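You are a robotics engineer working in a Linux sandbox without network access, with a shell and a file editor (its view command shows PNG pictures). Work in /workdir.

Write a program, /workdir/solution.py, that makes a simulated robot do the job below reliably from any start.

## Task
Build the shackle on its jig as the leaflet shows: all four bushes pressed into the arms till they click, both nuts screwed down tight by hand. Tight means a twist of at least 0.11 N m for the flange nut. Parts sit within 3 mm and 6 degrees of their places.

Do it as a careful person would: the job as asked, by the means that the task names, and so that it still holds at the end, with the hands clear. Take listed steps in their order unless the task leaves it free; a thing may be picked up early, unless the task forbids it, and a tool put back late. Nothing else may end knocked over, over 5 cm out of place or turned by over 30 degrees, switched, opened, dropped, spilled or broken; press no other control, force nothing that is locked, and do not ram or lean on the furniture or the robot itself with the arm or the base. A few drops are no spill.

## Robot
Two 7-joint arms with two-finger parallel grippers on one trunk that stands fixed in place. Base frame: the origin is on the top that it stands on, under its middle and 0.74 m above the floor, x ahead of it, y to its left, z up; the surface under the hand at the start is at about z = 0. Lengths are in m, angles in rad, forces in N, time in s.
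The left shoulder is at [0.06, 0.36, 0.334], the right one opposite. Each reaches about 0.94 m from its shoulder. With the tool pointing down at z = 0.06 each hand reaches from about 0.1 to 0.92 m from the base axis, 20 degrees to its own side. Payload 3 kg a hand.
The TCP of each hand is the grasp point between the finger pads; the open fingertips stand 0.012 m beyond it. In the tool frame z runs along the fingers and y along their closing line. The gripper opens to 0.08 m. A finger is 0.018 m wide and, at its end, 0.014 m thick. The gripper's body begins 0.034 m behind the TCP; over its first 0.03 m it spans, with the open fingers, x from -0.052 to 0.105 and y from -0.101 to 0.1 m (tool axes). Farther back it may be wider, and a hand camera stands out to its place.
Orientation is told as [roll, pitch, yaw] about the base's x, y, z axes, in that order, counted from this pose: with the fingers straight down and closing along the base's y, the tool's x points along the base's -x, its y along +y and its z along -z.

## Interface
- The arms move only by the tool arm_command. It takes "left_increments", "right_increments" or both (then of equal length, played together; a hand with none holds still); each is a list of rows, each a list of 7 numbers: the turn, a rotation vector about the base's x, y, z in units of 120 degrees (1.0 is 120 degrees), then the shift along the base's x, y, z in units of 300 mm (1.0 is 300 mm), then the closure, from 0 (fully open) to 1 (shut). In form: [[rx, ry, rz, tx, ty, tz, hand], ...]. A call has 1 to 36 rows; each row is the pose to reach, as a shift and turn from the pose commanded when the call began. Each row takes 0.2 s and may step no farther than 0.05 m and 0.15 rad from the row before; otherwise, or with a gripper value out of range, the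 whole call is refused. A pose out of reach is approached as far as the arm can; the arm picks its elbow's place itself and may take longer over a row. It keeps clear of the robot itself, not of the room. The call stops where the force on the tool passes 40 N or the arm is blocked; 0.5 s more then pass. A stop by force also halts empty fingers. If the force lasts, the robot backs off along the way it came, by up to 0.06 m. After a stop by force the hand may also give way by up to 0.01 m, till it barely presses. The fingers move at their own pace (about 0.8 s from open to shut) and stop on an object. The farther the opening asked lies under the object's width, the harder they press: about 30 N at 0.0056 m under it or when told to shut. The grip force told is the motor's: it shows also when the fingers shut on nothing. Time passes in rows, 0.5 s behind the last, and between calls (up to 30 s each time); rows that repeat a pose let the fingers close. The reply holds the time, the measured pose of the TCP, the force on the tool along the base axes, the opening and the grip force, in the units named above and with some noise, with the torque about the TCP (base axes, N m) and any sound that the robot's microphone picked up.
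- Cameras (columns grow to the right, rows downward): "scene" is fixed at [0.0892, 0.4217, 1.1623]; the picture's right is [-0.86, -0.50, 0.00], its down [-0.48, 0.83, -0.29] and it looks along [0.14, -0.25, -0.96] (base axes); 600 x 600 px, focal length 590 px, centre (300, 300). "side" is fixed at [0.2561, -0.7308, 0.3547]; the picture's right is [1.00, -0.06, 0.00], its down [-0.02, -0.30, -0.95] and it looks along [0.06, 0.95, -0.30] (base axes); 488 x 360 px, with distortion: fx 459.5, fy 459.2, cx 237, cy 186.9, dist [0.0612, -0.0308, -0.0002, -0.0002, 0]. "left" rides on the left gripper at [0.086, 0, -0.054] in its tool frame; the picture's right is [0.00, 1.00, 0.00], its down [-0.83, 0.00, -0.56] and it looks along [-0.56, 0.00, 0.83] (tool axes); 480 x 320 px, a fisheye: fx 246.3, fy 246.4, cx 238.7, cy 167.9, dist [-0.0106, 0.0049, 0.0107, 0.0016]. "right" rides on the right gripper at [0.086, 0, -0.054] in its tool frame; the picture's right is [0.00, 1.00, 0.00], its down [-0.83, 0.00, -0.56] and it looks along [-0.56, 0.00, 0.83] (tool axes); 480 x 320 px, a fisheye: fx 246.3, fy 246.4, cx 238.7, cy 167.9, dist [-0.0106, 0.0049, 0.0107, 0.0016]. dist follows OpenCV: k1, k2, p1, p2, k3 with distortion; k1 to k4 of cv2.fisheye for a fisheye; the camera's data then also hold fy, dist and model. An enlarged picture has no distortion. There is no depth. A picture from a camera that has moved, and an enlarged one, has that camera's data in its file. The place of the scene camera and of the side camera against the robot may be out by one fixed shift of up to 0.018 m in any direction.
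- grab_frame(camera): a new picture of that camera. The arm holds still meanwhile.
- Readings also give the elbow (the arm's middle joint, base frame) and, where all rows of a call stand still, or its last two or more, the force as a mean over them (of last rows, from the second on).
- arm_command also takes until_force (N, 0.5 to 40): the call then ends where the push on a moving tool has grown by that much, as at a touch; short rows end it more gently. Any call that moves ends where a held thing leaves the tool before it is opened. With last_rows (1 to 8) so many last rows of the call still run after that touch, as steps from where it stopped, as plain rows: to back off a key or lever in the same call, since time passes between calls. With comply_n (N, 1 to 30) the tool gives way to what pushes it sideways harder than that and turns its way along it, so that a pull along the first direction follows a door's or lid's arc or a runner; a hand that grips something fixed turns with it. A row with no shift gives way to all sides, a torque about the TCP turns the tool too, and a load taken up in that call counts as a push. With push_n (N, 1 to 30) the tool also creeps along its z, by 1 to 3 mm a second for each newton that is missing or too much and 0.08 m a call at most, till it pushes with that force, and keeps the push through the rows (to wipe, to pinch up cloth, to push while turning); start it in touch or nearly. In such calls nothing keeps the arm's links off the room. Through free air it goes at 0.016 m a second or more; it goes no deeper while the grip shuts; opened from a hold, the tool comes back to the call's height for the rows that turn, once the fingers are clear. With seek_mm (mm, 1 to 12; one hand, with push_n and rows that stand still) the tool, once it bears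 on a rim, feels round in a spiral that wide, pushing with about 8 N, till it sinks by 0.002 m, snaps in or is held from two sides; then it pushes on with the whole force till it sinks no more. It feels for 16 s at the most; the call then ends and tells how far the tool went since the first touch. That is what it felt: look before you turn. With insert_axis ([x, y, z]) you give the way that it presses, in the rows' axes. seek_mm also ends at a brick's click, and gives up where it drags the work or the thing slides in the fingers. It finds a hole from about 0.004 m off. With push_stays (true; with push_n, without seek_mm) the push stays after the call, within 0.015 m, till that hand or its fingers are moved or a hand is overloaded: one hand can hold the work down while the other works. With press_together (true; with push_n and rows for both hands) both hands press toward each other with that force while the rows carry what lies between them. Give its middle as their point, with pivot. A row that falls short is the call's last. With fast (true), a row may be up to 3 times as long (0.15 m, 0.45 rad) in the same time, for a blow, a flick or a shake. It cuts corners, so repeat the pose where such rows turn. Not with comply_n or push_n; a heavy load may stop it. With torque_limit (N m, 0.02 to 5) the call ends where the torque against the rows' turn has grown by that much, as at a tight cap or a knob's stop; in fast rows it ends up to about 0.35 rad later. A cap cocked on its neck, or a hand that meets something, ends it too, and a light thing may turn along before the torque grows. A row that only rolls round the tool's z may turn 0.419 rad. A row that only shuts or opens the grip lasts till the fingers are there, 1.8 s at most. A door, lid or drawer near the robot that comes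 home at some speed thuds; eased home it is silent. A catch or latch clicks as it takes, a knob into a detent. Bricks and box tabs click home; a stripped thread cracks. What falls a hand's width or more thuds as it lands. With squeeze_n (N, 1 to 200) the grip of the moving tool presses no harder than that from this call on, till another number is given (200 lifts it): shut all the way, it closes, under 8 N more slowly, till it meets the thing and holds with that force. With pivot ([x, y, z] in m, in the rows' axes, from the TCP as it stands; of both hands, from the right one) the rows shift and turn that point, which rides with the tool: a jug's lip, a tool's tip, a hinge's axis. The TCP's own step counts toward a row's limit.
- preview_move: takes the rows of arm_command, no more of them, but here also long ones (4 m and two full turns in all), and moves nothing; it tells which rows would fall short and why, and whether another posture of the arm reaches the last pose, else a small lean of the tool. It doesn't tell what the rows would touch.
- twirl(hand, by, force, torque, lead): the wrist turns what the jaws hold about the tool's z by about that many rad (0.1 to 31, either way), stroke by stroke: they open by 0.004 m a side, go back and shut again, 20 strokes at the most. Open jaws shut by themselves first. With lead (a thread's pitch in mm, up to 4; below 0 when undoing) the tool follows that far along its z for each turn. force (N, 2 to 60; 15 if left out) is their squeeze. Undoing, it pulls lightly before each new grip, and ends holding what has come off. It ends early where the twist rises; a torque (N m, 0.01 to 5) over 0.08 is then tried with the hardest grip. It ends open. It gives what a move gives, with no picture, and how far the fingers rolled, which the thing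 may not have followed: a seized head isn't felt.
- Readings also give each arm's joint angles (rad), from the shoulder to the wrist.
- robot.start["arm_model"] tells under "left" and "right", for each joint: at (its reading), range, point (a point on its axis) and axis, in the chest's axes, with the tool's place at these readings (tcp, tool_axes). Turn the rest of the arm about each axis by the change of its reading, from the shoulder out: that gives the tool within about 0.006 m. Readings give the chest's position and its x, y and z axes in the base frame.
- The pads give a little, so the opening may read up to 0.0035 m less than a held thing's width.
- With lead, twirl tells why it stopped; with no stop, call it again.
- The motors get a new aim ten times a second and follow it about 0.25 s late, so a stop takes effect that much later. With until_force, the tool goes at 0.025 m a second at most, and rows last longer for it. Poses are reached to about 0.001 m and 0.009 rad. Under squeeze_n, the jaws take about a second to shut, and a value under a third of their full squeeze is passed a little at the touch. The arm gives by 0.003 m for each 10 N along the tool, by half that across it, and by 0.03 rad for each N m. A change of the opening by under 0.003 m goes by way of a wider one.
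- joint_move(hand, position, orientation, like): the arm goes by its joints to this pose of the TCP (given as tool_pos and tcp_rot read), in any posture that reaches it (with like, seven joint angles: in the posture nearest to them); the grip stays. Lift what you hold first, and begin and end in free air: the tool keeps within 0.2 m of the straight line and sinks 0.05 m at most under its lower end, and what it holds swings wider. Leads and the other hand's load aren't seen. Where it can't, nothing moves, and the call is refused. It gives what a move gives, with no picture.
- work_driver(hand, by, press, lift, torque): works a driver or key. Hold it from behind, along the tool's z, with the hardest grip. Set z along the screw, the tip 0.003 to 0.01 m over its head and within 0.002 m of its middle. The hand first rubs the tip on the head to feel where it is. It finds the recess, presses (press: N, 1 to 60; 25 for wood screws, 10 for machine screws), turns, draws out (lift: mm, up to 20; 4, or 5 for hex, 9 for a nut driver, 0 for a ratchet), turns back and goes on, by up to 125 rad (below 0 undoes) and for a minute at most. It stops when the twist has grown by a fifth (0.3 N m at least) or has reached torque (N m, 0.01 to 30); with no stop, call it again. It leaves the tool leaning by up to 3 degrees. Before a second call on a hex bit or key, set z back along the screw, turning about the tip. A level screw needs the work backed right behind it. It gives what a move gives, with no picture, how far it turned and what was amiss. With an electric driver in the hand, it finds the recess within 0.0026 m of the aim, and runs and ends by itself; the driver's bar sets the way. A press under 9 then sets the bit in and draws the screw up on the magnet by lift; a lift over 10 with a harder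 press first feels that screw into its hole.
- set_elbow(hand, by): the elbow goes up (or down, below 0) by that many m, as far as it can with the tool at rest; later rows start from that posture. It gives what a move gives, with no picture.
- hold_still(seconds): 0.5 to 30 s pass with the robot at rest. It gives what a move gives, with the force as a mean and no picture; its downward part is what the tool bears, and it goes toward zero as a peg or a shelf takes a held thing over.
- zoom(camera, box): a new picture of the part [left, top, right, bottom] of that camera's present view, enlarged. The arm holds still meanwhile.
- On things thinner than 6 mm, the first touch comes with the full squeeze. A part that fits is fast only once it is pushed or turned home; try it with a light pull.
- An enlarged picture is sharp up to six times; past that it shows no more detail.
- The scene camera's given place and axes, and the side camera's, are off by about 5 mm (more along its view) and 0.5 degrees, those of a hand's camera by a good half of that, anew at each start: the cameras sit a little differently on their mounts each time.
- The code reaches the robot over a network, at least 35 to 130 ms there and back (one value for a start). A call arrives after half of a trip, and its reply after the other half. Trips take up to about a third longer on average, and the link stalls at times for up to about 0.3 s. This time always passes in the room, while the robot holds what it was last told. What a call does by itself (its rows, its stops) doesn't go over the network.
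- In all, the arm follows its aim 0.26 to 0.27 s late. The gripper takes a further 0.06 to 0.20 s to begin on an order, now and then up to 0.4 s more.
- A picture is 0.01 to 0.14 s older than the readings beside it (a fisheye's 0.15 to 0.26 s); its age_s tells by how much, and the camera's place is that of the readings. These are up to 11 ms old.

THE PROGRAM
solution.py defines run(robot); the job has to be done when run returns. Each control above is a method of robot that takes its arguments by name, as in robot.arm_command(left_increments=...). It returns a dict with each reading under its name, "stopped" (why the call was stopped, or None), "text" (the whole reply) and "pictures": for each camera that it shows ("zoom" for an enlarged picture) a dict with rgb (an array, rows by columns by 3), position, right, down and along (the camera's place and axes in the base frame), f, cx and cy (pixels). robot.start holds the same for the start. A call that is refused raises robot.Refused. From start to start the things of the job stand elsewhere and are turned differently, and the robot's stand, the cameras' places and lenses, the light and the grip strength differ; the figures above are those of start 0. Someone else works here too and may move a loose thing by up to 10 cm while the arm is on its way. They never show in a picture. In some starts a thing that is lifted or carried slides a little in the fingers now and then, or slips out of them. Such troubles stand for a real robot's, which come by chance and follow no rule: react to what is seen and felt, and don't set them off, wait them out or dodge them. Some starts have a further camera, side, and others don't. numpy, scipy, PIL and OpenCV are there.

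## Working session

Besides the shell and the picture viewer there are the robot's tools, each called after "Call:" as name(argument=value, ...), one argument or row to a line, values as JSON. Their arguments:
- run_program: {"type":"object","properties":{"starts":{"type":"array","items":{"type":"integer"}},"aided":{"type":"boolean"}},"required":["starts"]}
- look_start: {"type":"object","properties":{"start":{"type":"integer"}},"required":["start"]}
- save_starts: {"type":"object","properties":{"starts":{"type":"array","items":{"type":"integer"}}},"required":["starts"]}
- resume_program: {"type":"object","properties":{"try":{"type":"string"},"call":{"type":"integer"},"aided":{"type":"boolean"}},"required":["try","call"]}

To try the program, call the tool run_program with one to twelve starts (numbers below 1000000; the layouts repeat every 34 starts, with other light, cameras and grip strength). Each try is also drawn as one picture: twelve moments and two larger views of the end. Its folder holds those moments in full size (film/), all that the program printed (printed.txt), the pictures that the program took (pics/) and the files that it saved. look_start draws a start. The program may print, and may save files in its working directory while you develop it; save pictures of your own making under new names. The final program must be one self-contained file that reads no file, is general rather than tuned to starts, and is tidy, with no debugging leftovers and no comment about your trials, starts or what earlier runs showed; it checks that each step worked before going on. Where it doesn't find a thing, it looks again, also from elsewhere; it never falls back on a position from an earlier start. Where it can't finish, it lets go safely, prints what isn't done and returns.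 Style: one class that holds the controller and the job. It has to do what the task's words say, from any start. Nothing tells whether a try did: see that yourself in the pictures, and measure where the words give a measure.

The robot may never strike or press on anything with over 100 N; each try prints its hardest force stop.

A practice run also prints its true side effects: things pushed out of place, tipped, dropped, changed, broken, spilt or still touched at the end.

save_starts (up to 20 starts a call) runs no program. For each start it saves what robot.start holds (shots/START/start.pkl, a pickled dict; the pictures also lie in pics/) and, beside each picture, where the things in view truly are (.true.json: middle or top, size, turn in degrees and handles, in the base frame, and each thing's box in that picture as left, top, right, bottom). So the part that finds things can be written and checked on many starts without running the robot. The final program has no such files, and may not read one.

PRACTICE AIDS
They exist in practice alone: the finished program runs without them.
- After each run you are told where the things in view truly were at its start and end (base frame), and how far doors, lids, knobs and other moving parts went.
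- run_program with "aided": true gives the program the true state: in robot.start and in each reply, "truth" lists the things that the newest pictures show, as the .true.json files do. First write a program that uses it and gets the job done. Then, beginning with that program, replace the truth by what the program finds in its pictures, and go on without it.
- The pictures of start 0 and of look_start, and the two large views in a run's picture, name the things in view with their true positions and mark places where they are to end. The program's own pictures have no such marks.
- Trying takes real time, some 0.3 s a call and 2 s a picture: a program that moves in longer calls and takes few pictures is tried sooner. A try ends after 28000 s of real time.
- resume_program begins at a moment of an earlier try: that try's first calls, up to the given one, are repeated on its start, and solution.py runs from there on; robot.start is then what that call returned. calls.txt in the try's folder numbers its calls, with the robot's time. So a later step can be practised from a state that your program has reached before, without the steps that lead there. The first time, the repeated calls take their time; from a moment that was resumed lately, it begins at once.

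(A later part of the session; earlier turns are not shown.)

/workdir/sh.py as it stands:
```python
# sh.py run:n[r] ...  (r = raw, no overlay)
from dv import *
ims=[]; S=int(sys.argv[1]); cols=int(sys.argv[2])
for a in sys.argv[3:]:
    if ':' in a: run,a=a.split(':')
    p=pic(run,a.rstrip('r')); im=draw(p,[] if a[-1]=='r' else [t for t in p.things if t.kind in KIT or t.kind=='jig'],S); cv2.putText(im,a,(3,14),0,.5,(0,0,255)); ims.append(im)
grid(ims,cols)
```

Call:
run_program(
  starts=[8,28,33,2,20,1,25,3],
)

```text
start 8: the program ran to its end; ended at 854 s after 636 calls; force stops 0; side effects: none; picture: runs/029_start8/film.png
truly, at the start (base frame, m): shackle arm middle [0.352, 0.507, 0.027], turned -80.0 degrees; shackle arm middle [0.442, -0.03, 0.027], turned -87.0 degrees; shackle bolt middle [0.192, 0.238, 0.046], turned -108.0 degrees; shackle bolt middle [0.156, 0.123, 0.046], turned -14.0 degrees; twin spacer middle [0.397, 0.172, 0.011], turned 87.0 degrees; flanged bush middle [0.202, 0.582, 0.022], turned -59.0 degrees; flanged bush middle [0.187, 0.504, 0.022], turned -89.0 degrees; flanged bush middle [0.171, -0.057, 0.01], turned -107.0 degrees; flanged bush middle [0.308, -0.146, 0.022], turned 60.0 degrees; flange nut middle [0.38, 0.317, 0.007], turned 49.0 degrees; flange nut middle [0.221, 0.036, 0.007], turned -19.0 degrees; leaflet middle [0.625, 0.235, 0.133], turned -87.0 degrees; bolt kit board middle [0.281, 0.494, 0.01], turned -80.0 degrees; spacer kit board middle [0.37, -0.033, 0.01], turned -87.0 degrees
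truly, at the end (base frame, m): shackle arm middle [0.352, 0.507, 0.027], turned -80.0 degrees; shackle arm middle [0.442, -0.03, 0.027], turned -87.0 degrees; shackle bolt middle [0.3, 0.145, 0.058], turned -31.0 degrees; shackle bolt middle [0.114, 0.115, 0.01], turned 106.0 degrees; twin spacer middle [0.397, 0.172, 0.011], turned 87.0 degrees; flanged bush middle [0.202, 0.582, 0.022], turned -59.0 degrees; flanged bush middle [0.187, 0.504, 0.022], turned -89.0 degrees; flanged bush middle [0.171, -0.057, 0.01], turned -107.0 degrees; flanged bush middle [0.308, -0.146, 0.022], turned 60.0 degrees; flange nut middle [0.38, 0.317, 0.007], turned 49.0 degrees; flange nut middle [0.442, -0.24, 0.007], turned 165.0 degrees
Trying again: the bolt has slipped out of the fingers.
Trying again: the bolt has slipped out of the fingers.
Trying again: no hand can get at the bolt.
Trying again: no hand can get at the bolt.
Trying again: no hand can get at the bolt.
Trying again: no hand can get at the bolt.
Trying again: no hand can get at the bolt.
Trying again: no hand can get at the bolt.
Trying again: no hand can get at the bolt.
Given up, as no hand can get at the bolt. Not built in: bolt, arm, bush, bush, spacer, arm, bush, bush, nut, nut
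853.5 263 313 MB

start 28: the program ran to its end; ended at 1201 s after 767 calls; force stops 0; side effects: none; picture: runs/029_start28/film.png
truly, at the start (base frame, m): shackle arm middle [0.425, 0.3, 0.027], turned -90.0 degrees; shackle arm middle [0.435, -0.211, 0.027], turned -86.0 degrees; shackle bolt middle [0.161, 0.162, 0.046], turned 86.0 degrees; shackle bolt middle [0.364, 0.17, 0.046], turned -41.0 degrees; twin spacer middle [0.458, 0.022, 0.011], turned 80.0 degrees; flanged bush middle [0.269, 0.472, 0.01], turned 156.0 degrees; flanged bush middle [0.299, 0.281, 0.022], turned -40.0 degrees; flanged bush middle [0.264, -0.17, 0.022], turned -155.0 degrees; flanged bush middle [0.289, -0.321, 0.022], turned -176.0 degrees; flange nut middle [0.328, 0.232, 0.019], turned -102.0 degrees; flange nut middle [0.16, -0.114, 0.007], turned -85.0 degrees; leaflet middle [0.637, -0.018, 0.133], turned -89.0 degrees; spacer kit board middle [0.363, -0.216, 0.01], turned -86.0 degrees; bolt kit board middle [0.353, 0.301, 0.01], turned -90.0 degrees
truly, at the end (base frame, m): shackle arm middle [0.3, 0.049, 0.031], turned -90.0 degrees; shackle arm middle [0.3, 0.049, 0.075], turned -90.0 degrees; shackle bolt middle [0.3, -0.005, 0.058], turned 90.0 degrees; shackle bolt middle [0.3, 0.105, 0.058], turned -30.0 degrees; twin spacer middle [0.3, 0.049, 0.057], turned 90.0 degrees; flanged bush middle [0.3, 0.104, 0.036], turned 51.0 degrees; flanged bush middle [0.3, -0.006, 0.036], turned -177.0 degrees; flanged bush middle [0.3, 0.104, 0.08], turned 170.0 degrees; flanged bush middle [0.299, -0.006, 0.08], turned -164.0 degrees; flange nut middle [0.471, 0.089, 0.007], turned -120.0 degrees; flange nut middle [0.16, -0.114, 0.007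], turned -85.0 degrees
Trying again: the spacer has slipped out of the fingers.
Trying again: the nut does not go on.
Trying again: the nut does not go on.
Trying again: the nut does not go on.
Trying again: the nut does not go on.
Trying again: the nut does not go on.
Trying again: the right hand finds no way.
Trying again: the nut does not go on.
Given up, as the nut does not go on. Not built in: nut, nut
1201.4 135 316 MB

start 33: the program ran to its end; ended at 1572 s after 937 calls; force stops 0; side effects: none; picture: runs/029_start33/film.png
truly, at the start (base frame, m): shackle arm middle [0.403, 0.141, 0.027], turned -93.0 degrees; shackle arm middle [0.389, -0.432, 0.027], turned -105.0 degrees; shackle bolt middle [0.346, 0.014, 0.046], turned 3.0 degrees; shackle bolt middle [0.466, -0.053, 0.046], turned 106.0 degrees; twin spacer middle [0.16, -0.16, 0.011], turned -103.0 degrees; flanged bush middle [0.161, 0.217, 0.01], turned 61.0 degrees; flanged bush middle [0.26, 0.157, 0.022], turned -93.0 degrees; flanged bush middle [0.206, -0.396, 0.022], turned -163.0 degrees; flanged bush middle [0.281, -0.542, 0.01], turned -32.0 degrees; flange nut middle [0.187, 0.044, 0.007], turned 111.0 degrees; flange nut middle [0.344, -0.317, 0.019], turned 132.0 degrees; leaflet middle [0.648, -0.026, 0.133], turned -92.0 degrees; spacer kit board middle [0.319, -0.413, 0.01], turned -105.0 degrees; bolt kit board middle [0.331, 0.144, 0.01], turned -93.0 degrees
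truly, at the end (base frame, m): shackle arm middle [0.299, -0.1, 0.075], turned -90.0 degrees; shackle arm middle [0.299, -0.1, 0.031], turned 90.0 degrees; shackle bolt middle [0.3, -0.155, 0.058], turned 150.0 degrees; shackle bolt middle [0.3, -0.045, 0.058], turned -150.0 degrees; flanged bush middle [0.299, -0.155, 0.036], turned -164.0 degrees; flanged bush middle [0.299, -0.155, 0.08], turned -126.0 degrees; flanged bush middle [0.3, -0.045, 0.08], turned -105.0 degrees; flanged bush middle [0.3, -0.045, 0.036], turned 120.0 degrees; flange nut middle [0.187, 0.044, 0.007], turned 111.0 degrees; flange nut middle [0.47, -0.09, 0.007], turned 165.0 degrees
Trying again: the nut does not go on.
Trying again: the nut does not go on.
Trying again: the nut does not go on.
Trying again: the nut does not go on.
Trying again: the nut does not go on.
Trying again: the nut does not go on.
Trying again: the nut cannot be brought to the jig.
Given up, as the nut cannot be brought to the jig. Not built in: nut, nut
1572.4 321 314 MB

start 2: the program ran to its end; ended at 1914 s after 1128 calls; force stops 0; side effects: none; picture: runs/029_start2/film.png
truly, at the start (base frame, m): shackle arm middle [0.426, 0.085, 0.027], turned -88.0 degrees; shackle arm middle [0.394, -0.477, 0.027], turned -87.0 degrees; shackle bolt middle [0.294, -0.055, 0.046], turned -87.0 degrees; shackle bolt middle [0.441, -0.105, 0.046], turned -162.0 degrees; twin spacer middle [0.183, -0.231, 0.011], turned 56.0 degrees; flanged bush middle [0.356, 0.243, 0.01], turned 3.0 degrees; flanged bush middle [0.169, 0.114, 0.01], turned -140.0 degrees; flanged bush middle [0.328, -0.45, 0.022], turned -113.0 degrees; flanged bush middle [0.25, -0.526, 0.022], turned -110.0 degrees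; flange nut middle [0.132, -0.023, 0.007], turned 137.0 degrees; flange nut middle [0.307, -0.375, 0.019], turned 98.0 degrees; leaflet middle [0.596, -0.276, 0.133], turned -89.0 degrees; spacer kit board middle [0.322, -0.481, 0.01], turned -87.0 degrees; bolt kit board middle [0.354, 0.083, 0.01], turned -88.0 degrees
truly, at the end (base frame, m): shackle arm middle [0.3, -0.2, 0.031], turned -90.0 degrees; shackle arm middle [0.299, -0.2, 0.075], turned 90.0 degrees; shackle bolt middle [0.3, -0.255, 0.058], turned 30.0 degrees; shackle bolt middle [0.3, -0.145, 0.058], turned 89.0 degrees; twin spacer middle [0.3, -0.2, 0.057], turned 90.0 degrees; flanged bush middle [0.3, -0.145, 0.08], turned -129.0 degrees; flanged bush middle [0.3, -0.145, 0.036], turned -20.0 degrees; flanged bush middle [0.3, -0.255, 0.036], turned -143.0 degrees; flanged bush middle [0.299, -0.255, 0.08], turned 6.0 degrees; flange nut middle [0.442, 0.3, 0.007], turned -60.0 degrees; flange nut middle [0.307, -0.375, 0.019], turned 98.0 degrees
Trying again: the fingers did not get the bush.
Trying again: the bush has slipped out of the fingers.
Trying again: the bush has slipped out of the fingers.
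Trying again: the nut does not go on.
Trying again: the nut does not go on.
Trying again: the nut does not go on.
Trying again: the nut does not go on.
Trying again: the nut does not go on.
Trying again: the nut does not go on.
Trying again: the nut cannot be brought to the jig.
Given up, as the nut cannot be brought to the jig. Not built in: nut, nut
1913.5 395 317 MB

start 20: the program ran to its end; ended at 1893 s after 1154 calls; force stops 3, the hardest at 41 N; side effects: none; picture: runs/029_start20/film.png
truly, at the start (base frame, m): shackle arm middle [0.417, 0.185, 0.027], turned -92.0 degrees; shackle arm middle [0.404, -0.357, 0.027], turned -91.0 degrees; shackle bolt middle [0.393, 0.357, 0.01], turned -10.0 degrees; shackle bolt middle [0.167, 0.107, 0.046], turned 164.0 degrees; twin spacer middle [0.344, -0.068, 0.021], turned -138.0 degrees; flanged bush middle [0.237, 0.237, 0.022], turned 49.0 degrees; flanged bush middle [0.252, 0.169, 0.022], turned 98.0 degrees; flanged bush middle [0.186, -0.39, 0.01], turned 165.0 degrees; flanged bush middle [0.273, -0.461, 0.022], turned -41.0 degrees; flange nut middle [0.151, 0.044, 0.007], turned -116.0 degrees; flange nut middle [0.051, -0.217, 0.007], turned 55.0 degrees; leaflet middle [0.595, -0.056, 0.133], turned -94.0 degrees; spacer kit board middle [0.332, -0.355, 0.01], turned -91.0 degrees; bolt kit board middle [0.345, 0.188, 0.01], turned -92.0 degrees
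truly, at the end (base frame, m): shackle arm middle [0.299, -0.1, 0.075], turned -90.0 degrees; shackle arm middle [0.3, -0.1, 0.031], turned 90.0 degrees; shackle bolt middle [0.3, -0.045, 0.058], turned -150.0 degrees; shackle bolt middle [0.3, -0.155, 0.058], turned 150.0 degrees; twin spacer middle [0.3, -0.099, 0.057], turned 90.0 degrees; flanged bush middle [0.3, -0.045, 0.08], turned 107.0 degrees; flanged bush middle [0.299, -0.155, 0.08], turned -114.0 degrees; flanged bush middle [0.3, -0.045, 0.036], turned -104.0 degrees; flanged bush middle [0.3, -0.155, 0.036], turned 49.0 degrees; flange nut middle [0.441, 0.39, 0.007], turned 15.0 degrees; flange nut middle [0.051, -0.217, 0.007], turned 55.0 degrees
Trying again: the hands cannot meet with the arm.
Trying again: no hand can get at the bolt.
Trying again: the bolt has shifted in the fingers.
Trying again: the left hand does not get to its place.
Trying again: the fingers did not get the arm.
Trying again: the nut does not go on.
Trying again: the nut does not go on.
Trying again: the nut does not go on.
Trying again: the nut does not go on.
Trying again: the nut does not go on.
Trying again: the nut does not go on.
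Trying again: the nut cannot be brought to the jig.
Given up, as the nut cannot be brought to the jig. Not built in: nut, nut
1892.5 430 313 MB

start 1: the program ran to its end; ended at 3181 s after 1723 calls; force stops 0; side effects: none; picture: runs/029_start1/film.png
truly, at the start (base frame, m): shackle arm middle [0.359, 0.311, 0.027], turned -87.0 degrees; shackle arm middle [0.361, -0.224, 0.027], turned -69.0 degrees; shackle bolt middle [0.372, 0.15, 0.046], turned -71.0 degrees; shackle bolt middle [0.381, 0.026, 0.046], turned 106.0 degrees; twin spacer middle [0.225, -0.013, 0.022], turned 135.0 degrees; flanged bush middle [0.138, 0.452, 0.01], turned 97.0 degrees; flanged bush middle [0.265, 0.319, 0.022], turned -128.0 degrees; flanged bush middle [0.252, -0.208, 0.022], turned -153.0 degrees; flanged bush middle [0.263, -0.366, 0.022], turned 67.0 degrees; flange nut middle [0.156, 0.254, 0.007], turned 125.0 degrees; flange nut middle [0.355, -0.072, 0.007], turned -178.0 degrees; leaflet middle [0.553, 0.148, 0.133], turned -93.0 degrees; bolt kit board middle [0.287, 0.306, 0.01], turned -87.0 degrees; spacer kit board middle [0.294, -0.251, 0.01], turned -69.0 degrees
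truly, at the end (base frame, m): shackle arm middle [0.25, 0.049, 0.075], turned -90.0 degrees; shackle arm middle [0.25, 0.05, 0.031], turned -90.0 degrees; shackle bolt middle [0.25, 0.105, 0.058], turned -96.0 degrees; shackle bolt middle [0.25, -0.005, 0.058], turned 27.0 degrees; twin spacer middle [0.25, 0.049, 0.057], turned -90.0 degrees; flanged bush middle [0.251, 0.105, 0.036], turned 33.0 degrees; flanged bush middle [0.25, -0.005, 0.036], turned 168.0 degrees; flanged bush middle [0.25, -0.006, 0.08], turned -99.0 degrees; flanged bush middle [0.25, 0.104, 0.08], turned 160.0 degrees; flange nut middle [0.25, 0.105, 0.097], turned -110.0 degrees; flange nut middle [0.25, -0.005, 0.097], turned -150.0 degrees
Trying again: the spacer has slipped out of the fingers.
Trying again: the fingers did not get the bush.
Trying again: the nut does not go on.
Trying again: the nut does not go on.
Trying again: the nut does not go on.
Trying again: the nut does not go on.
Trying again: the hands cannot meet with the nut.
Trying again: the fingers did not get the nut.
Trying again: the nut cannot be brought to the jig.
Trying again: the nut has slipped out of the fingers.
Trying again: the nut has slipped out of the fingers.
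Trying again: the fingers did not get the nut.
Trying again: the nut does not go on.
The shackle is built.
3180.7 649 313 MB

start 25: the program ran to its end; ended at 1403 s after 824 calls; force stops 0; side effects: none; picture: runs/029_start25/film.png
truly, at the start (base frame, m): shackle arm middle [0.298, 0.148, 0.027], turned -86.0 degrees; shackle arm middle [0.395, -0.31, 0.027], turned -58.0 degrees; shackle bolt middle [0.393, -0.001, 0.046], turned 36.0 degrees; shackle bolt middle [0.465, 0.012, 0.046], turned -103.0 degrees; twin spacer middle [0.263, -0.105, 0.022], turned 23.0 degrees; flanged bush middle [0.209, 0.254, 0.022], turned 41.0 degrees; flanged bush middle [0.088, 0.16, 0.01], turned -150.0 degrees; flanged bush middle [0.332, -0.322, 0.022], turned 47.0 degrees; flanged bush middle [0.277, -0.457, 0.022], turned 37.0 degrees; flange nut middle [0.214, 0.033, 0.019], turned -17.0 degrees; flange nut middle [0.187, -0.261, 0.007], turned -137.0 degrees; leaflet middle [0.647, -0.097, 0.133], turned -92.0 degrees; spacer kit board middle [0.334, -0.348, 0.01], turned -58.0 degrees
truly, at the end (base frame, m): shackle arm middle [0.3, -0.1, 0.075], turned -91.0 degrees; shackle arm middle [0.3, -0.1, 0.031], turned -91.0 degrees; shackle bolt middle [0.3, -0.155, 0.058], turned 150.0 degrees; shackle bolt middle [0.3, -0.045, 0.058], turned 150.0 degrees; twin spacer middle [0.3, -0.1, 0.057], turned 90.0 degrees; flanged bush middle [0.301, -0.045, 0.08], turned 73.0 degrees; flanged bush middle [0.299, -0.155, 0.08], turned -89.0 degrees; flanged bush middle [0.299, -0.155, 0.036], turned 71.0 degrees; flanged bush middle [0.3, -0.045, 0.036], turned 128.0 degrees; flange nut middle [0.439, 0.029, 0.007], turned -66.0 degrees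; flange nut middle [0.187, -0.261, 0.007], turned -137.0 degrees
Trying again: the nut does not go on.
Trying again: the nut does not go on.
Trying again: the nut does not go on.
Trying again: the nut does not go on.
Trying again: the nut does not go on.
Trying again: the nut does not go on.
Trying again: the nut cannot be brought to the jig.
Given up, as the fingers did not get the nut. Not built in: nut, nut
1403.0 254 310 MB

start 3: the program ran to its end; ended at 1421 s after 857 calls; force stops 0; side effects: none; picture: runs/029_start3/film.png
truly, at the start (base frame, m): shackle arm middle [0.407, 0.2, 0.027], turned -94.0 degrees; shackle arm middle [0.428, -0.404, 0.027], turned -100.0 degrees; shackle bolt middle [0.359, 0.088, 0.058], turned 62.0 degrees; shackle bolt middle [0.206, -0.077, 0.046], turned 179.0 degrees; twin spacer middle [0.234, -0.221, 0.011], turned -24.0 degrees; flanged bush middle [0.296, 0.343, 0.012], turned -128.0 degrees; flanged bush middle [0.212, 0.272, 0.01], turned -17.0 degrees; flanged bush middle [0.345, -0.423, 0.022], turned 173.0 degrees; flanged bush middle [0.341, -0.477, 0.022], turned -2.0 degrees; flange nut middle [0.144, 0.141, 0.007], turned 55.0 degrees; flange nut middle [0.396, -0.319, 0.019], turned -106.0 degrees; leaflet middle [0.602, 0.001, 0.133], turned -82.0 degrees; bolt kit board middle [0.335, 0.204, 0.01], turned -94.0 degrees; spacer kit board middle [0.357, -0.391, 0.01], turned -100.0 degrees
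truly, at the end (base frame, m): shackle arm middle [0.3, -0.1, 0.031], turned -90.0 degrees; shackle arm middle [0.3, -0.1, 0.075], turned -90.0 degrees; shackle bolt middle [0.3, -0.155, 0.058], turned 30.0 degrees; shackle bolt middle [0.3, -0.045, 0.058], turned -150.0 degrees; twin spacer middle [0.3, -0.1, 0.057], turned -90.0 degrees; flanged bush middle [0.3, -0.045, 0.08], turned -86.0 degrees; flanged bush middle [0.3, -0.155, 0.08], turned 13.0 degrees; flanged bush middle [0.3, -0.155, 0.036], turned 163.0 degrees; flanged bush middle [0.3, -0.045, 0.036], turned 89.0 degrees; flange nut middle [0.381, 0.449, 0.007], turned 150.0 degrees; flange nut middle [0.408, 0.347, 0.011], turned -170.0 degrees
Trying again: the nut does not go on.
Trying again: the nut does not go on.
Trying again: the nut does not go on.
Trying again: the nut does not go on.
Trying again: the nut does not go on.
Trying again: the nut does not go on.
Trying again: the nut has slipped out of the fingers.
Given up, as the nut cannot be brought to the jig. Not built in: nut, nut
1421.0 249 317 MB
```

```bash
cd /workdir; grep -n -m1 -A22 "take nut" runs/029_start28/log.txt | cut -c1-150; grep -h "^snug" runs/029_*/log.txt | awk '{print $2}' | sort | uniq -c; grep -B4 -A6 "snug True" runs/029_start1/log.txt | tail -40 | cut -c1-150
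```

```text
147:#488 t750 c0.0 take nut True 18.3
148-checkpoint 489
149-#493 t757 c0.3 check_grip [ 0.69 -0.02 -0.15] [0. 0. 0.] clear0.55
150-peck [0 0 0] -2.4 [0.19 0.07] [-0.4  0.1  0.5]
151-peck [0 0 0] -2.6 [-0.22  0.37] [ 0.3 -1.   0.3]
152-down [-0.22  0.37 11.01] [ 0.3 -1.   0.3] False
153-snug True [-0.33 -4.41 -0.11] [0.1 0.6 0.1]
154-snug False [ 0.25  3.59 -0.3 ] [-0.2 -1.4 -0.6]
155-peck [0.9 0.  0. ] -2.4 [0.88 0.37] [-0.4  0.1  0.8]
156-peck [-0.73  0.53  0.  ] -2.3 [-0.42  0.77] [-0.6 -0.7  0.9]
157-peck [ 0.28 -0.86  0.  ] -2.4 [ 0.08 -0.53] [-1.4  0.3  0.2]
158-peck [0.28 0.86 0.  ] -2.5 [0.38 0.77] [-0.3 -1.   0.7]
159-peck [-0.73 -0.53  0.  ] -2.5 [-0.42 -0.43] [0.4 0.6 0. ]
160-peck [1.8 0.  0. ] -0.2 [2.08 0.87] [0.  0.2 0.4]
161-peck [-1.46  1.06  0.  ] -2.4 [-1.22  1.57] [ 0.3 -1.4  1. ]
162-peck [ 0.56 -1.71  0.  ] -2.4 [ 0.68 -0.71] [-1.   0.1 -0.2]
163-peck [0.56 1.71 0.  ] -0.1 [1.38 2.37] [0.3 0.1 1.1]
164-peck [-1.46 -1.06  0.  ] -2.4 [-1.22 -0.63] [1.2 0.3 0.8]
165-#525 t806 c0.2 put_on 
166-#525 TROUBLE the nut does not go on
167-checkpoint 525
168-#530 t816 c0.3 check_grip [ 0.09  0.   -0.1 ] [ 0.   0.9 -0. ] clear0.53
169-peck [0 0 0] -2.3 [ 0.16 -0.07] [-0.1 -0.2 -0.1]
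    108 False
     16 True
peck [ 0.28 -0.86  0.  ] -2.6 [-0.16  0.55] [0.2 0.4 0.6]
down [-0.16  0.55 10.96] [0.2 0.4 0.6] False
snug False [-0.14 -4.25  0.03] [-1.5 -0.9  0.1]
snug False [ 0.1   0.15 -0.87] [-0.4  1.8  0.5]
peck [0.28 0.86 0.  ] -2.5 [0.24 1.35] [ 0.2 -1.3  0.6]
down [ 0.24  1.35 11.06] [ 0.2 -1.3  0.6] False
snug True [-0.47 -2.09 -1.1 ] [-0.1 -0.8  1.1]
snug False [-1.05  5.9  -1.1 ] [ 1.4 -0.8  2.2]
peck [-0.73 -0.53  0.  ] -0.6 [-1.2  -0.06] [-0.4  0.4  0.2]
peck [1.8 0.  0. ] -2.6 [ 1.35 -1.15] [-0.6  0.6  0.6]
down [ 1.35 -1.15 10.96] [-0.6  0.6  0.6] False
snug True [ 0.59 -4.43 -1.31] [ 0.4 -0.1  2.1]
snug False [ 0.05  5.08 -0.22] [0.3 1.5 0.2]
peck [-1.46  1.06  0.  ] -2.5 [-0.83  0.31] [ 0.1 -0.6  0.5]
down [-0.83  0.31 11.06] [ 0.1 -0.6  0.5] False
snug False [ 0.12 -5.12 -1.4 ] [-0.2 -1.   0.2]
snug False [-0.07 -0.02 -0.1 ] [0.4 0.6 0.3]
peck [ 0.56 -1.71  0.  ] -2.3 [ 1.05 -0.95] [-0.9  1.6  0.5]
peck [0.56 1.71 0.  ] -2.5 [0.67 1.71] [ 0.3 -1.6  0.6]
down [ 0.67  1.71 11.06] [ 0.3 -1.6  0.6] False
snug True [ 0.31 -3.34 -0.51] [-0.4 -1.8 -0.7]
snug False [-0.37  5.63 -0.21] [ 1.2 -0.2 -0.9]
peck [-1.46 -1.06  0.  ] -2.5 [-1.69 -0.51] [1.4 0.7 1.4]
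down [-1.69 -0.51 11.06] [1.4 0.7 1.4] False
snug True [ 0.07 -2.08  1.1 ] [-0.8 -1.4  0.1]
snug False [-0.13  5.08  0.2 ] [0.5 1.4 0.5]
#1700 t2913 c0.6 put_on 
#1700 TROUBLE the nut does not go on
checkpoint 1700
#1704 t2919 c0.3 check_grip [-0.05  0.01  0.04] [ 0.  -0.3 -0. ] clear0.56
peck [0 0 0] -2.7 [0.93 0.89] [-0.1 -1.4  0.3]
down [ 0.93  0.89 10.92] [-0.1 -1.4  0.3] False
snug True [-1.21 -2.95 -1.42] [ 0.  -0.7  0.4]
snug True [0.48 3.44 0.51] [0.7 0.5 0. ]
#1713 t2932 c0.1 put_on 
checkpoint 1713
twirl [ 0.6  -0.69  6.93] 
twirl [ 0.98 -1.03  3.03] 
twirl [0.26 0.31 0.95] 
twirl [ 1.84 -1.14  0.52] the twist at the wrist rose to the torque asked for
```

```bash
cd /workdir && awk '/take nut/{exit} {print}' runs/029_start20/log.txt | grep -v "^checkpoint" | cut -c1-170 | head -120; grep -n "40 N\|passed\|blocked" runs/029_start20/texts.txt | cut -c1-330
```

```text
#97 t123 c8.1 calibrate [ 299.98 -100.03    0.  ] lean0.0 yaw90.0 [-0.91  0.76 -2.23] [ 0.2  0.  -0.1] [ 1.56 -0.46 -2.85] [-0.1  0.1 -0.1]
#97 t123 c12.9 find_loose_parts ji0:0.67 le63:0.46 sp0:0.51 bo0:0.48 sp3:0.64 ar0:0.61 ar0:0.57 nu0:0.60 nu0:0.59 bu0:0.58 bu0:0.56 bu0:0.54 bo0:0.54 bu0:0.52 bo94:0.29
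#97 t123 c4.3 plan_pick left w8.1 tilt3 rel0 cost1.55
#101 t152 c0.1 inspect spacer [343.46 -67.9   10.09] lean2.8 yaw42.5 d[ 0.31  0.53 -0.13] clear0.43
#101 t152 c1.8 plan_pick left w8.1 tilt3 rel0 cost0.78
#105 t158 c0.1 inspect spacer [343.34 -67.82  10.14] lean3.3 yaw42.5 d[-0.   -0.06  0.05] clear0.47
#105 t158 c1.5 plan_pick left w8.1 tilt3 rel0 cost0.80
#109 t164 c0.0 take spacer True 7.7
#114 t172 c0.3 check_grip [-0.17  0.05 -0.31] [-0.1  0.   0. ] clear0.34
#118 t179 c1.4 put_down [463.4 444.8]
#118 t179 c1.0 plan_pick right w12 tilt10 rel10 cost1.23
#125 t195 c0.1 inspect bolt [166.97 106.96  -0.  ] lean0.0 yaw6.6 d[ 0.25  0.2  -0.  ] clear0.39
#125 t195 c0.7 plan_pick right w12 tilt10 rel10 cost0.38
#130 t200 c0.1 inspect bolt [166.96 107.15  -0.01] lean0.0 yaw6.6 d[-0.02  0.17 -0.  ] clear0.50
#130 t200 c0.8 plan_pick right w12 tilt10 rel10 cost0.38
#134 t205 c0.0 take bolt True 11.1
#139 t212 c0.8 check_grip [ 0.07  0.02 -0.07] [-3.8 -0.2 20.7] clear0.46
#143 t216 c0.8 check_grip [ 0.38  0.01 -0.06] [-0.   0.2  0. ] clear0.47
peck [0. 0. 0.] -7.1 [-0.16 -0.39] [-0.1 -0.6 -1.2]
down [-0.36 -0.19  0.1 ] [0.1 0.4 0.1] False
#149 t224 c0.1 put_on 
#154 t229 c0.1 inspect bolt [ 299.83 -155.21   12.  ] lean0.0 yaw-29.9 d[-0.19 -0.18 -0.  ] clear0.44
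#154 plan_pick failed
#154 t229 c4.3 plan_pick left w22.1 tilt20 rel20 cost1.89
#161 t253 c0.2 inspect arm [417.04 185.52  19.97] lean0.0 yaw87.6 d[ 0.52  0.11 -0.03] clear0.45
#161 t253 c2.8 plan_pick left w22.1 tilt20 rel20 cost1.22
#165 t259 c0.2 inspect arm [417.   185.46  19.93] lean0.1 yaw87.6 d[-0.04 -0.07 -0.04] clear0.56
#165 t259 c0.9 plan_pick left w22.1 tilt20 rel20 cost1.04
#169 t263 c0.2 inspect arm [417.02 185.31  19.83] lean0.2 yaw87.5 d[ 0.01 -0.17 -0.1 ] clear0.61
#169 t263 c0.8 plan_pick left w22.1 tilt20 rel20 cost1.05
#173 t269 c0.0 take arm True 22.7
#178 t273 c0.4 check_grip [-0.06 -0.    0.03] [-0.  -0.2 -0. ] clear0.41
#182 t280 c0.8 put_down [415.6 174.7]
#182 t280 c0.9 hand_over 
#182 t280 c11.5 make_room 
#182 TROUBLE the hands cannot meet with the arm
#182 plan_pick failed
#182 t280 c6.0 plan_pick left w22.1 tilt20 rel20 cost1.01
#187 t295 c0.1 inspect arm [416.4  185.09  19.81] lean0.3 yaw87.6 d[-0.62 -0.23 -0.02] clear0.46
#187 t295 c0.8 plan_pick left w22.1 tilt20 rel20 cost1.05
#192 t300 c0.2 inspect arm [416.43 185.2   19.77] lean0.3 yaw87.6 d[ 0.03  0.1  -0.04] clear0.57
#192 t300 c1.3 plan_pick left w22.1 tilt20 rel20 cost1.05
#196 t306 c0.0 take arm True 22.5
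#201 t314 c0.4 check_grip [0.17 0.14 0.03] [-0.   0.2  0. ] clear0.41
#205 t321 c1.6 put_down [329.2 449.7]
#205 t321 c10.7 make_room 
#205 plan_pick failed
#205 t321 c0.0 make_room 
#205 TROUBLE no hand can get at the bolt
#254 t366 c11.8 find_loose_parts ji0:0.67 le63:0.46 sp0:0.51 bo0:0.48 bo0:0.47 ar0:0.68 ar0:0.58 sp1:0.55 nu0:0.67 bu0:0.62 nu0:0.61 bu0:0.58 bu0:0.57 bu0:0.57 bo96:0.31
#254 t366 c2.4 plan_pick left w12 tilt16 rel80 cost3.70
#258 t389 c0.1 inspect bolt [390.34 311.84  15.18] lean95.8 yaw-130.9 d[ 0.56 -0.4   0.33] clear0.35
#258 t389 c1.7 plan_pick left w12 tilt16 rel80 cost2.83
#262 t396 c0.1 inspect bolt [390.35 311.63  14.69] lean95.8 yaw-133.8 d[-0.08 -0.21 -0.48] clear0.40
#262 t396 c1.5 plan_pick left w12 tilt16 rel80 cost2.83
#266 t402 c0.0 take bolt True 11.0
#274 t417 c0.5 check_grip [ 0.22 -3.22  0.86] [-26.6   0.3   4.7] clear0.20
#278 t425 c0.5 check_grip [-0.03  1.1   0.15] [ 8.9  0.1 -1.6] clear0.20
#278 TROUBLE the bolt has shifted in the fingers
#283 t437 c0.5 check_grip [ 0.07 -2.83  0.58] [-23.6  -0.1   4.3] clear0.21
#287 t442 c1.1 put_down [401.4 361.5]
#287 t442 c1.3 hand_over 
#287 TROUBLE the left hand does not get to its place
#293 t452 c0.5 check_grip [-0.05 -0.5   0.1 ] [-2.9  0.1  0.5] clear0.22
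peck [0. 0. 0.] -6.3 [-0.35  0.16] [ 0.4 -0.4 -1. ]
down [-0.24  0.25  0.57] [0.2 0.  0.5] False
#299 t460 c0.1 put_on 
#304 t465 c0.1 inspect bolt [299.3  -45.2   11.99] lean0.0 yaw-149.7 d[-0.67 -0.17 -0.01] clear0.39
#304 t465 c0.9 plan_pick left w22.1 tilt10 rel10 cost4.16
#308 t473 c0.2 inspect arm [319.9  449.79  -0.02] lean0.0 yaw0.1 d[ 0.02 -0.03 -0.02] clear0.46
#308 t473 c0.8 plan_pick left w22.1 tilt10 rel10 cost3.31
#312 t480 c0.2 inspect arm [319.87 449.79  -0.04] lean0.1 yaw0.1 d[-0.02 -0.   -0.02] clear0.28
#312 t480 c0.9 plan_pick left w22.1 tilt10 rel10 cost3.30
#315 t484 c0.0 take arm False 31.9
#316 TROUBLE the fingers did not get the arm
#365 t526 c7.8 find_loose_parts ji0:0.67 le63:0.46 sp0:0.51 bo0:0.48 bo0:0.47 bo0:0.22 ar0:0.63 ar0:0.61 sp0:0.57 bu0:0.61 nu0:0.61 nu0:0.60 bu0:0.51 bu0:0.51 bu0:0.48
#365 t526 c0.6 plan_pick right w22.1 tilt0 rel0 cost2.05
#370 t542 c0.1 inspect arm [ 403.81 -356.9    19.97] lean0.1 yaw88.6 d[ 0.63 -0.17 -0.03] clear0.49
#370 t542 c0.3 plan_pick right w22.1 tilt0 rel0 cost1.19
#374 t546 c0.1 inspect arm [ 403.74 -356.93   19.94] lean0.1 yaw88.7 d[-0.07 -0.05 -0.02] clear0.58
#374 t546 c0.3 plan_pick right w22.1 tilt0 rel0 cost1.19
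#378 t550 c0.0 take arm True 22.5
#384 t563 c0.4 check_grip [-0.15  0.04  0.24] [-0.   0.1  0. ] clear0.40
peck [0 0 0] -7.4 [-0.22 -0.35] [-0.4  0.1 -0.9]
down [-0.52  0.12 -0.1 ] [-0.2 -0.2  0.5] False
#390 t574 c0.0 put_on 
#392 plan_pick failed
#392 t577 c1.4 plan_pick right w30 tilt30 rel30 cost1.70
#396 t599 c0.2 inspect bush [ 273.2  -461.23   12.  ] lean0.0 yaw0.0 d[ 0.08 -0.01 -0.  ] clear0.59
#396 t599 c0.6 plan_pick right w30 tilt30 rel30 cost0.85
#400 t603 c0.1 inspect bush [ 273.14 -461.21   11.93] lean0.0 yaw0.0 d[-0.06  0.03 -0.07] clear0.72
#400 t603 c0.5 plan_pick right w30 tilt30 rel30 cost0.85
#404 t609 c0.0 take bush True 29.1
#409 t616 c0.5 check_grip [ 0.23  0.   -0.34] [-0.   0.1 -0. ] clear0.44
peck [0 0 0] -6.6 [-0.14 -0.02] [ 0.3  0.5 -0.2]
down [ 0.46 -0.92 26.45] [ 0.5  0.4 -0.9] True
#415 t625 c0.0 put_on 
press touch [ 0.01  0.32 -0.96] [-0.1  0.5  1.1]
#422 t641 c0.6 press ['heard: snap']
#422 t641 c9.1 plan_pick right w30 tilt50 rel50 cost4.84
#427 t656 c0.2 inspect bush [ 185.97 -390.18    0.02] lean0.0 yaw0.0 d[ 0.14 -0.09  0.02] clear0.58
#427 t656 c11.7 plan_pick right w30 tilt50 rel50 cost4.00
#432 t672 c0.2 inspect bush [ 186.03 -390.18    0.04] lean0.0 yaw0.0 d[ 0.05 -0.    0.02] clear0.73
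#432 t672 c11.2 plan_pick right w30 tilt50 rel50 cost4.00
#436 t688 c0.0 take bush True 27.9
#442 t697 c0.4 check_grip [ 0.07 -0.02  0.52] [-0.   0.6 -0. ] clear0.49
peck [0 0 0] -6.1 [ 0.5 -0.9] [-0.2  0.   0. ]
down [-0.4  -0.6  27.05] [0.  0.8 0.3] True
#448 t706 c0.0 put_on 
press touch [ 0.44  0.13 -0.96] [0.3 0.4 1.9]
#455 t720 c0.5 press ['heard: snap']
#455 t720 c0.2 plan_pick left w8.1 tilt0 rel0 cost1.02
#462 t734 c0.2 inspect spacer [470.86 450.74  -0.88] lean0.2 yaw44.9 d[ 0.17  0.32 -0.52] clear0.40
#462 t734 c0.2 plan_pick left w8.1 tilt0 rel0 cost0.18
#466 t738 c0.1 inspect spacer [470.7  450.7   -0.58] lean0.9 yaw44.8 d[-0.05 -0.13  0.3 ] clear0.47
#466 t738 c0.2 plan_pick left w8.1 tilt1 rel0 cost0.20
#470 t742 c0.0 take spacer True 7.8
#475 t747 c0.3 check_grip [ 0.19  0.06 -0.26] [ 0.   0.4 -0. ] clear0.32
#479 t754 c0.7 put_down [477.6 455.9]
#479 t754 c0.4 plan_pick left w8.1 tilt0 rel0 cost0.13
200:284 arm_command {'left_increments': 5} 438.6 left [397.8 361.6  25.4] [-0.2, 0.1, -0.4] 0.011 head pan, tilt: [-0.089, 1.121] ; stops so far: 1, the hardest at 40 N ; stopped in row 4 (left hand): the force on the tool passed its limit at 40 N (the readings are from after the stop); the commanded pose is now the measured one
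201:285 arm_command {'left_increments': 3} 439.8 left [400.6 361.1  32.2] [-7.2, 3.8, 31.4] 0.011 head pan, tilt: [-0.089, 1.121] ; stops so far: 1, the hardest at 40 N
202:286 arm_command {'left_increments': 2} 440.6 left [401.2 361.3  31.9] [-0.6, -1.2, -0.1] 0.011 head pan, tilt: [-0.089, 1.121] ; stops so far: 2, the hardest at 41 N ; stopped in row 2 (left hand): the force on the tool passed its limit at 41 N (the readings are from after the stop); the commanded pose is now the measured on
916:1099 arm_command {'left_increments': 2} 1799.4 left [439.8 387.2  15. ] [-0.7, 0.2, 3.8] 0.0185 head pan, tilt: [-0.089, 1.121] ; stops so far: 3, the hardest at 41 N ; stopped in row 2 (left hand): the force on the tool passed its limit at 40 N (the readings are from after the stop); the commanded pose is now the measured o
```

```bash
cd /workdir && ls runs/029_start20/pic*.pkl | sed 's/.*pic//;s/.pkl//' | sort -n | awk '$1>255 && $1<316' | tr '\n' ' '; python sh.py 330 4 029_start20:258 262 274 278 283 293 308 312
```

```text
258 262 274 278 283 293 304 308 312 
```

View /workdir/v/a.png

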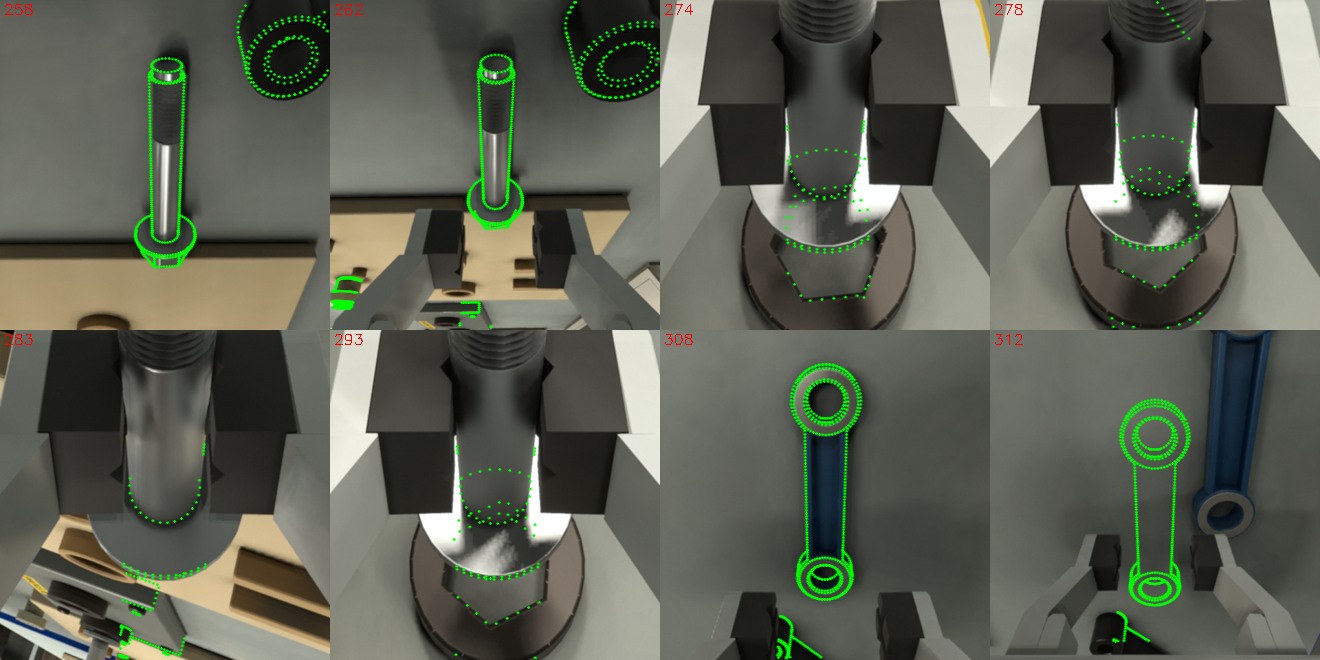

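```bash
cd /workdir && awk '/^#479/{f=1} /take nut/{exit} f{print}' runs/029_start20/log.txt | grep -v "^checkpoint\|inspect\|^peck\|^down" | cut -c1-120 | head -40; echo; grep -B7 "TROUBLE the fingers did not get" runs/029_start{2,1,25}/log.txt | cut -c1-150 | sed 's/runs.029_//;s/log.txt//'
```

```text
#479 t754 c0.7 put_down [477.6 455.9]
#479 t754 c0.4 plan_pick left w8.1 tilt0 rel0 cost0.13
#483 t758 c0.1 plan_pick left w8.1 tilt0 rel0 cost0.17
#487 t761 c0.2 plan_pick left w8.1 tilt0 rel0 cost0.17
#491 t766 c0.0 take spacer True 7.8
#497 t776 c0.3 check_grip [0.05 0.05 0.01] [0.  0.1 0. ] clear0.29
#503 t786 c0.0 put_on 
#505 t789 c0.7 plan_pick left w22.1 tilt20 rel20 cost2.66
#509 t797 c0.2 plan_pick left w22.1 tilt20 rel20 cost1.82
#513 t800 c0.4 plan_pick left w22.1 tilt20 rel20 cost1.84
#517 t806 c0.0 take arm True 22.4
#522 t814 c0.7 check_grip [-0.3  -0.02 -0.15] [ 0.   0.9 -0. ] clear0.36
#528 t823 c0.1 put_on 
#530 t826 c1.9 plan_pick right w30 tilt10 rel10 cost1.56
#537 t845 c1.4 plan_pick right w30 tilt10 rel10 cost0.72
#541 t850 c1.2 plan_pick right w30 tilt10 rel10 cost0.72
#545 t856 c0.0 take bush True 28.1
#551 t870 c0.6 check_grip [-0.8   0.   -0.14] [ 0.  -0.2 -0. ] clear0.47
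#557 t878 c0.0 put_on 
press touch [ 1.19  0.43 -1.5 ] [-0.7  0.3  1. ]
#568 t910 c1.3 press ['heard: snap']
#568 t910 c1.3 plan_pick right w30 tilt0 rel0 cost1.70
#574 t929 c1.1 plan_pick right w30 tilt0 rel0 cost0.85
#578 t934 c1.2 plan_pick right w30 tilt0 rel0 cost0.85
#582 t940 c0.0 take bush True 28.9
#587 t947 c0.4 check_grip [-0.51 -0.05 -0.02] [ 0.1 -0.2  0. ] clear0.47
#593 t955 c0.0 put_on 
press touch [ 0.64 -0.57 -1.6 ] [ 0.3 -0.1  1. ]
#603 t982 c1.1 press ['heard: snap']
#603 t982 c1.4 plan_pick left w19 tilt0 rel0 cost1.92
#609 t995 c0.6 plan_pick left w19 tilt0 rel0 cost1.09
#613 t999 c0.5 plan_pick left w19 tilt0 rel0 cost1.08

start2/-checkpoint 219
start2/-#219 t348 c2.0 plan_pick right w30 tilt10 rel10 cost1.35
start2/-#223 t357 c0.2 inspect bush [168.81 113.82   0.01] lean0.0 yaw-0.0 d[-0.06 -0.33  0.01] clear0.57
start2/-#223 t357 c1.0 plan_pick right w30 tilt10 rel10 cost0.65
start2/-#227 t362 c0.1 inspect bush [168.84 113.82   0.02] lean0.0 yaw-0.0 d[0.03 0.   0.01] clear0.66
start2/-#227 t362 c1.0 plan_pick right w30 tilt10 rel10 cost0.66
start2/-#232 t370 c0.0 take bush False 39.8
start2/:#233 TROUBLE the fingers did not get the bush
--
start1/-checkpoint 275
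start1/-#275 t379 c1.5 plan_pick left w30 tilt0 rel0 cost1.55
start1/-#279 t386 c0.2 inspect bush [ 251.47 -208.16   12.  ] lean0.0 yaw-0.2 d[ 0.35 -0.53  0.  ] clear0.56
start1/-#279 t386 c1.2 plan_pick left w30 tilt0 rel0 cost0.71
start1/-#283 t391 c0.2 inspect bush [ 251.47 -208.16   12.01] lean0.0 yaw-0.2 d[0. 0. 0.] clear0.36
start1/-#283 t391 c1.3 plan_pick left w30 tilt0 rel0 cost0.71
start1/-#288 t398 c0.0 take bush False 39.8
start1/:#289 TROUBLE the fingers did not get the bush
--
start1/-#970 t1799 c1.1 put_down [468.3 449. ]
start1/-#970 t1799 c3.3 plan_pick left w19 tilt0 rel0 cost0.12
start1/-#974 t1806 c0.3 inspect nut [470.97 449.82  -0.  ] lean0.0 yaw45.1 d[ 0.97 -0.18 -0.  ] clear0.71
start1/-#974 t1806 c3.4 plan_pick left w19 tilt0 rel0 cost0.17
start1/-#979 t1814 c0.2 inspect nut [470.98 449.83  -0.02] lean0.0 yaw45.0 d[ 0.01  0.01 -0.02] clear0.83
start1/-#979 t1814 c2.4 plan_pick left w19 tilt0 rel0 cost0.17
start1/-#982 t1820 c0.0 take nut False 29.4
start1/:#983 TROUBLE the fingers did not get the nut
--
start1/-#1534 t2661 c3.1 find_loose_parts ji0:0.62 le63:0.37 sp0:0.44 bo0:0.49 ar0:0.39 bo0:0.47 bo0:0.46 ar0:0.39 sp0:0.30 nu0:0.58 b
start1/-#1534 t2661 c4.0 plan_pick left w26 tilt10 rel170 cost2.63
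start1/-#1539 t2675 c0.3 inspect nut [481.06 392.03  12.99] lean180.0 yaw177.8 d[ 0.35 -0.13 -0.01] clear0.53
start1/-#1539 t2675 c3.1 plan_pick left w26 tilt10 rel170 cost1.79
start1/-#1543 t2682 c0.2 inspect nut [481.09 392.03  12.97] lean180.0 yaw177.9 d[ 0.03 -0.   -0.02] clear0.69
start1/-#1543 t2682 c3.8 plan_pick left w26 tilt10 rel170 cost1.79
start1/-#1546 t2688 c0.0 take nut False 36.3
start1/:#1547 TROUBLE the fingers did not get the nut
```

```bash
cd /workdir; sed -n '/^22[89] \|^23[0-3] /p' runs/029_start2/texts.txt | cut -c1-260; echo; sed -n '/^28[4-9] /p' runs/029_start1/texts.txt | cut -c1-260; echo;  sed -n '/^98[0-3] \|^154[4-7] /p' runs/029_start1/texts.txt | cut -c1-260; python sh.py 300 4 029_start2:227 029_start1:283 979 1543
```

```text
228 preview_move ok
229 arm_command {'right_increments': 2} 364.4 right [168.9 105.1  64.1] [0.2, -0.3, 0.4] 0.0399 
230 arm_command {'right_increments': 8, 'until_force': 6} 366.6 right [168.9 112.7  25. ] [0.3, 0.2, 0.3] 0.0399 
231 arm_command {'right_increments': 2} 368.1 right [168.9 112.6  24.7] [0.6, -0.2, -0.7] 0.0002 
232 arm_command {'right_increments': 2} 369.5 right [168.9 112.7  24.7] [0.0, -0.1, -0.2] 0.0398 
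233 arm_command {'right_increments': 4} 371.0 right [168.6 105.1  63.6] [-0.5, -0.7, -0.3] 0.0398 

284 preview_move ok
285 arm_command {'left_increments': 2} 393.2 left [ 252.  -208.6   75. ] [0.2, 0.7, 0.2] 0.0407 
286 arm_command {'left_increments': 8, 'until_force': 6} 395.4 left [ 251.8 -208.6   35.3] [-0.5, 0.5, 1.0] 0.0407 
287 arm_command {'left_increments': 2} 396.8 left [ 251.9 -208.7   35.3] [-0.3, 0.0, -0.5] 0.0003 
288 arm_command {'left_increments': 2} 398.2 left [ 251.9 -208.7   35.3] [-0.1, -0.1, 0.1] 0.0398 
289 arm_command {'left_increments': 4} 399.6 left [ 252.8 -207.7   74.9] [-0.5, -0.1, 0.4] 0.0398 

980 preview_move ok
981 arm_command {'left_increments': 2} 1817.2 left [472.3 451.2  56. ] [0.2, -0.5, -0.7] 0.0294 
982 arm_command {'left_increments': 8, 'until_force': 6} 1819.7 left [474.1 451.8  15. ] [0.4, -0.4, 0.6] 0.0294 stopped in row 8 (left hand): the force on the tool changed by as much as was asked; the commanded pose now lies on the row's line, as far along as
983 arm_command {'left_increments': 4} 1821.0 left [468.8 448.8  54.9] [0.1, -0.6, -0.1] 0.0294 
1544 preview_move ok
1545 arm_command {'left_increments': 2} 2687.0 left [473.  392.5  56.6] [0.8, 0.6, -0.2] 0.0363 
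1546 arm_command {'left_increments': 8, 'until_force': 6} 2688.4 left [475.7 391.9  47.7] [-0.9, 0.2, 1.5] 0.0363 stopped in row 4 (left hand): the force on the tool changed by as much as was asked; the commanded pose now lies on the row's line, as far along a
1547 arm_command {'left_increments': 1} 2689.1 left [474.  392.1  54.1] [0.6, -0.8, 0.8] 0.0363 
```

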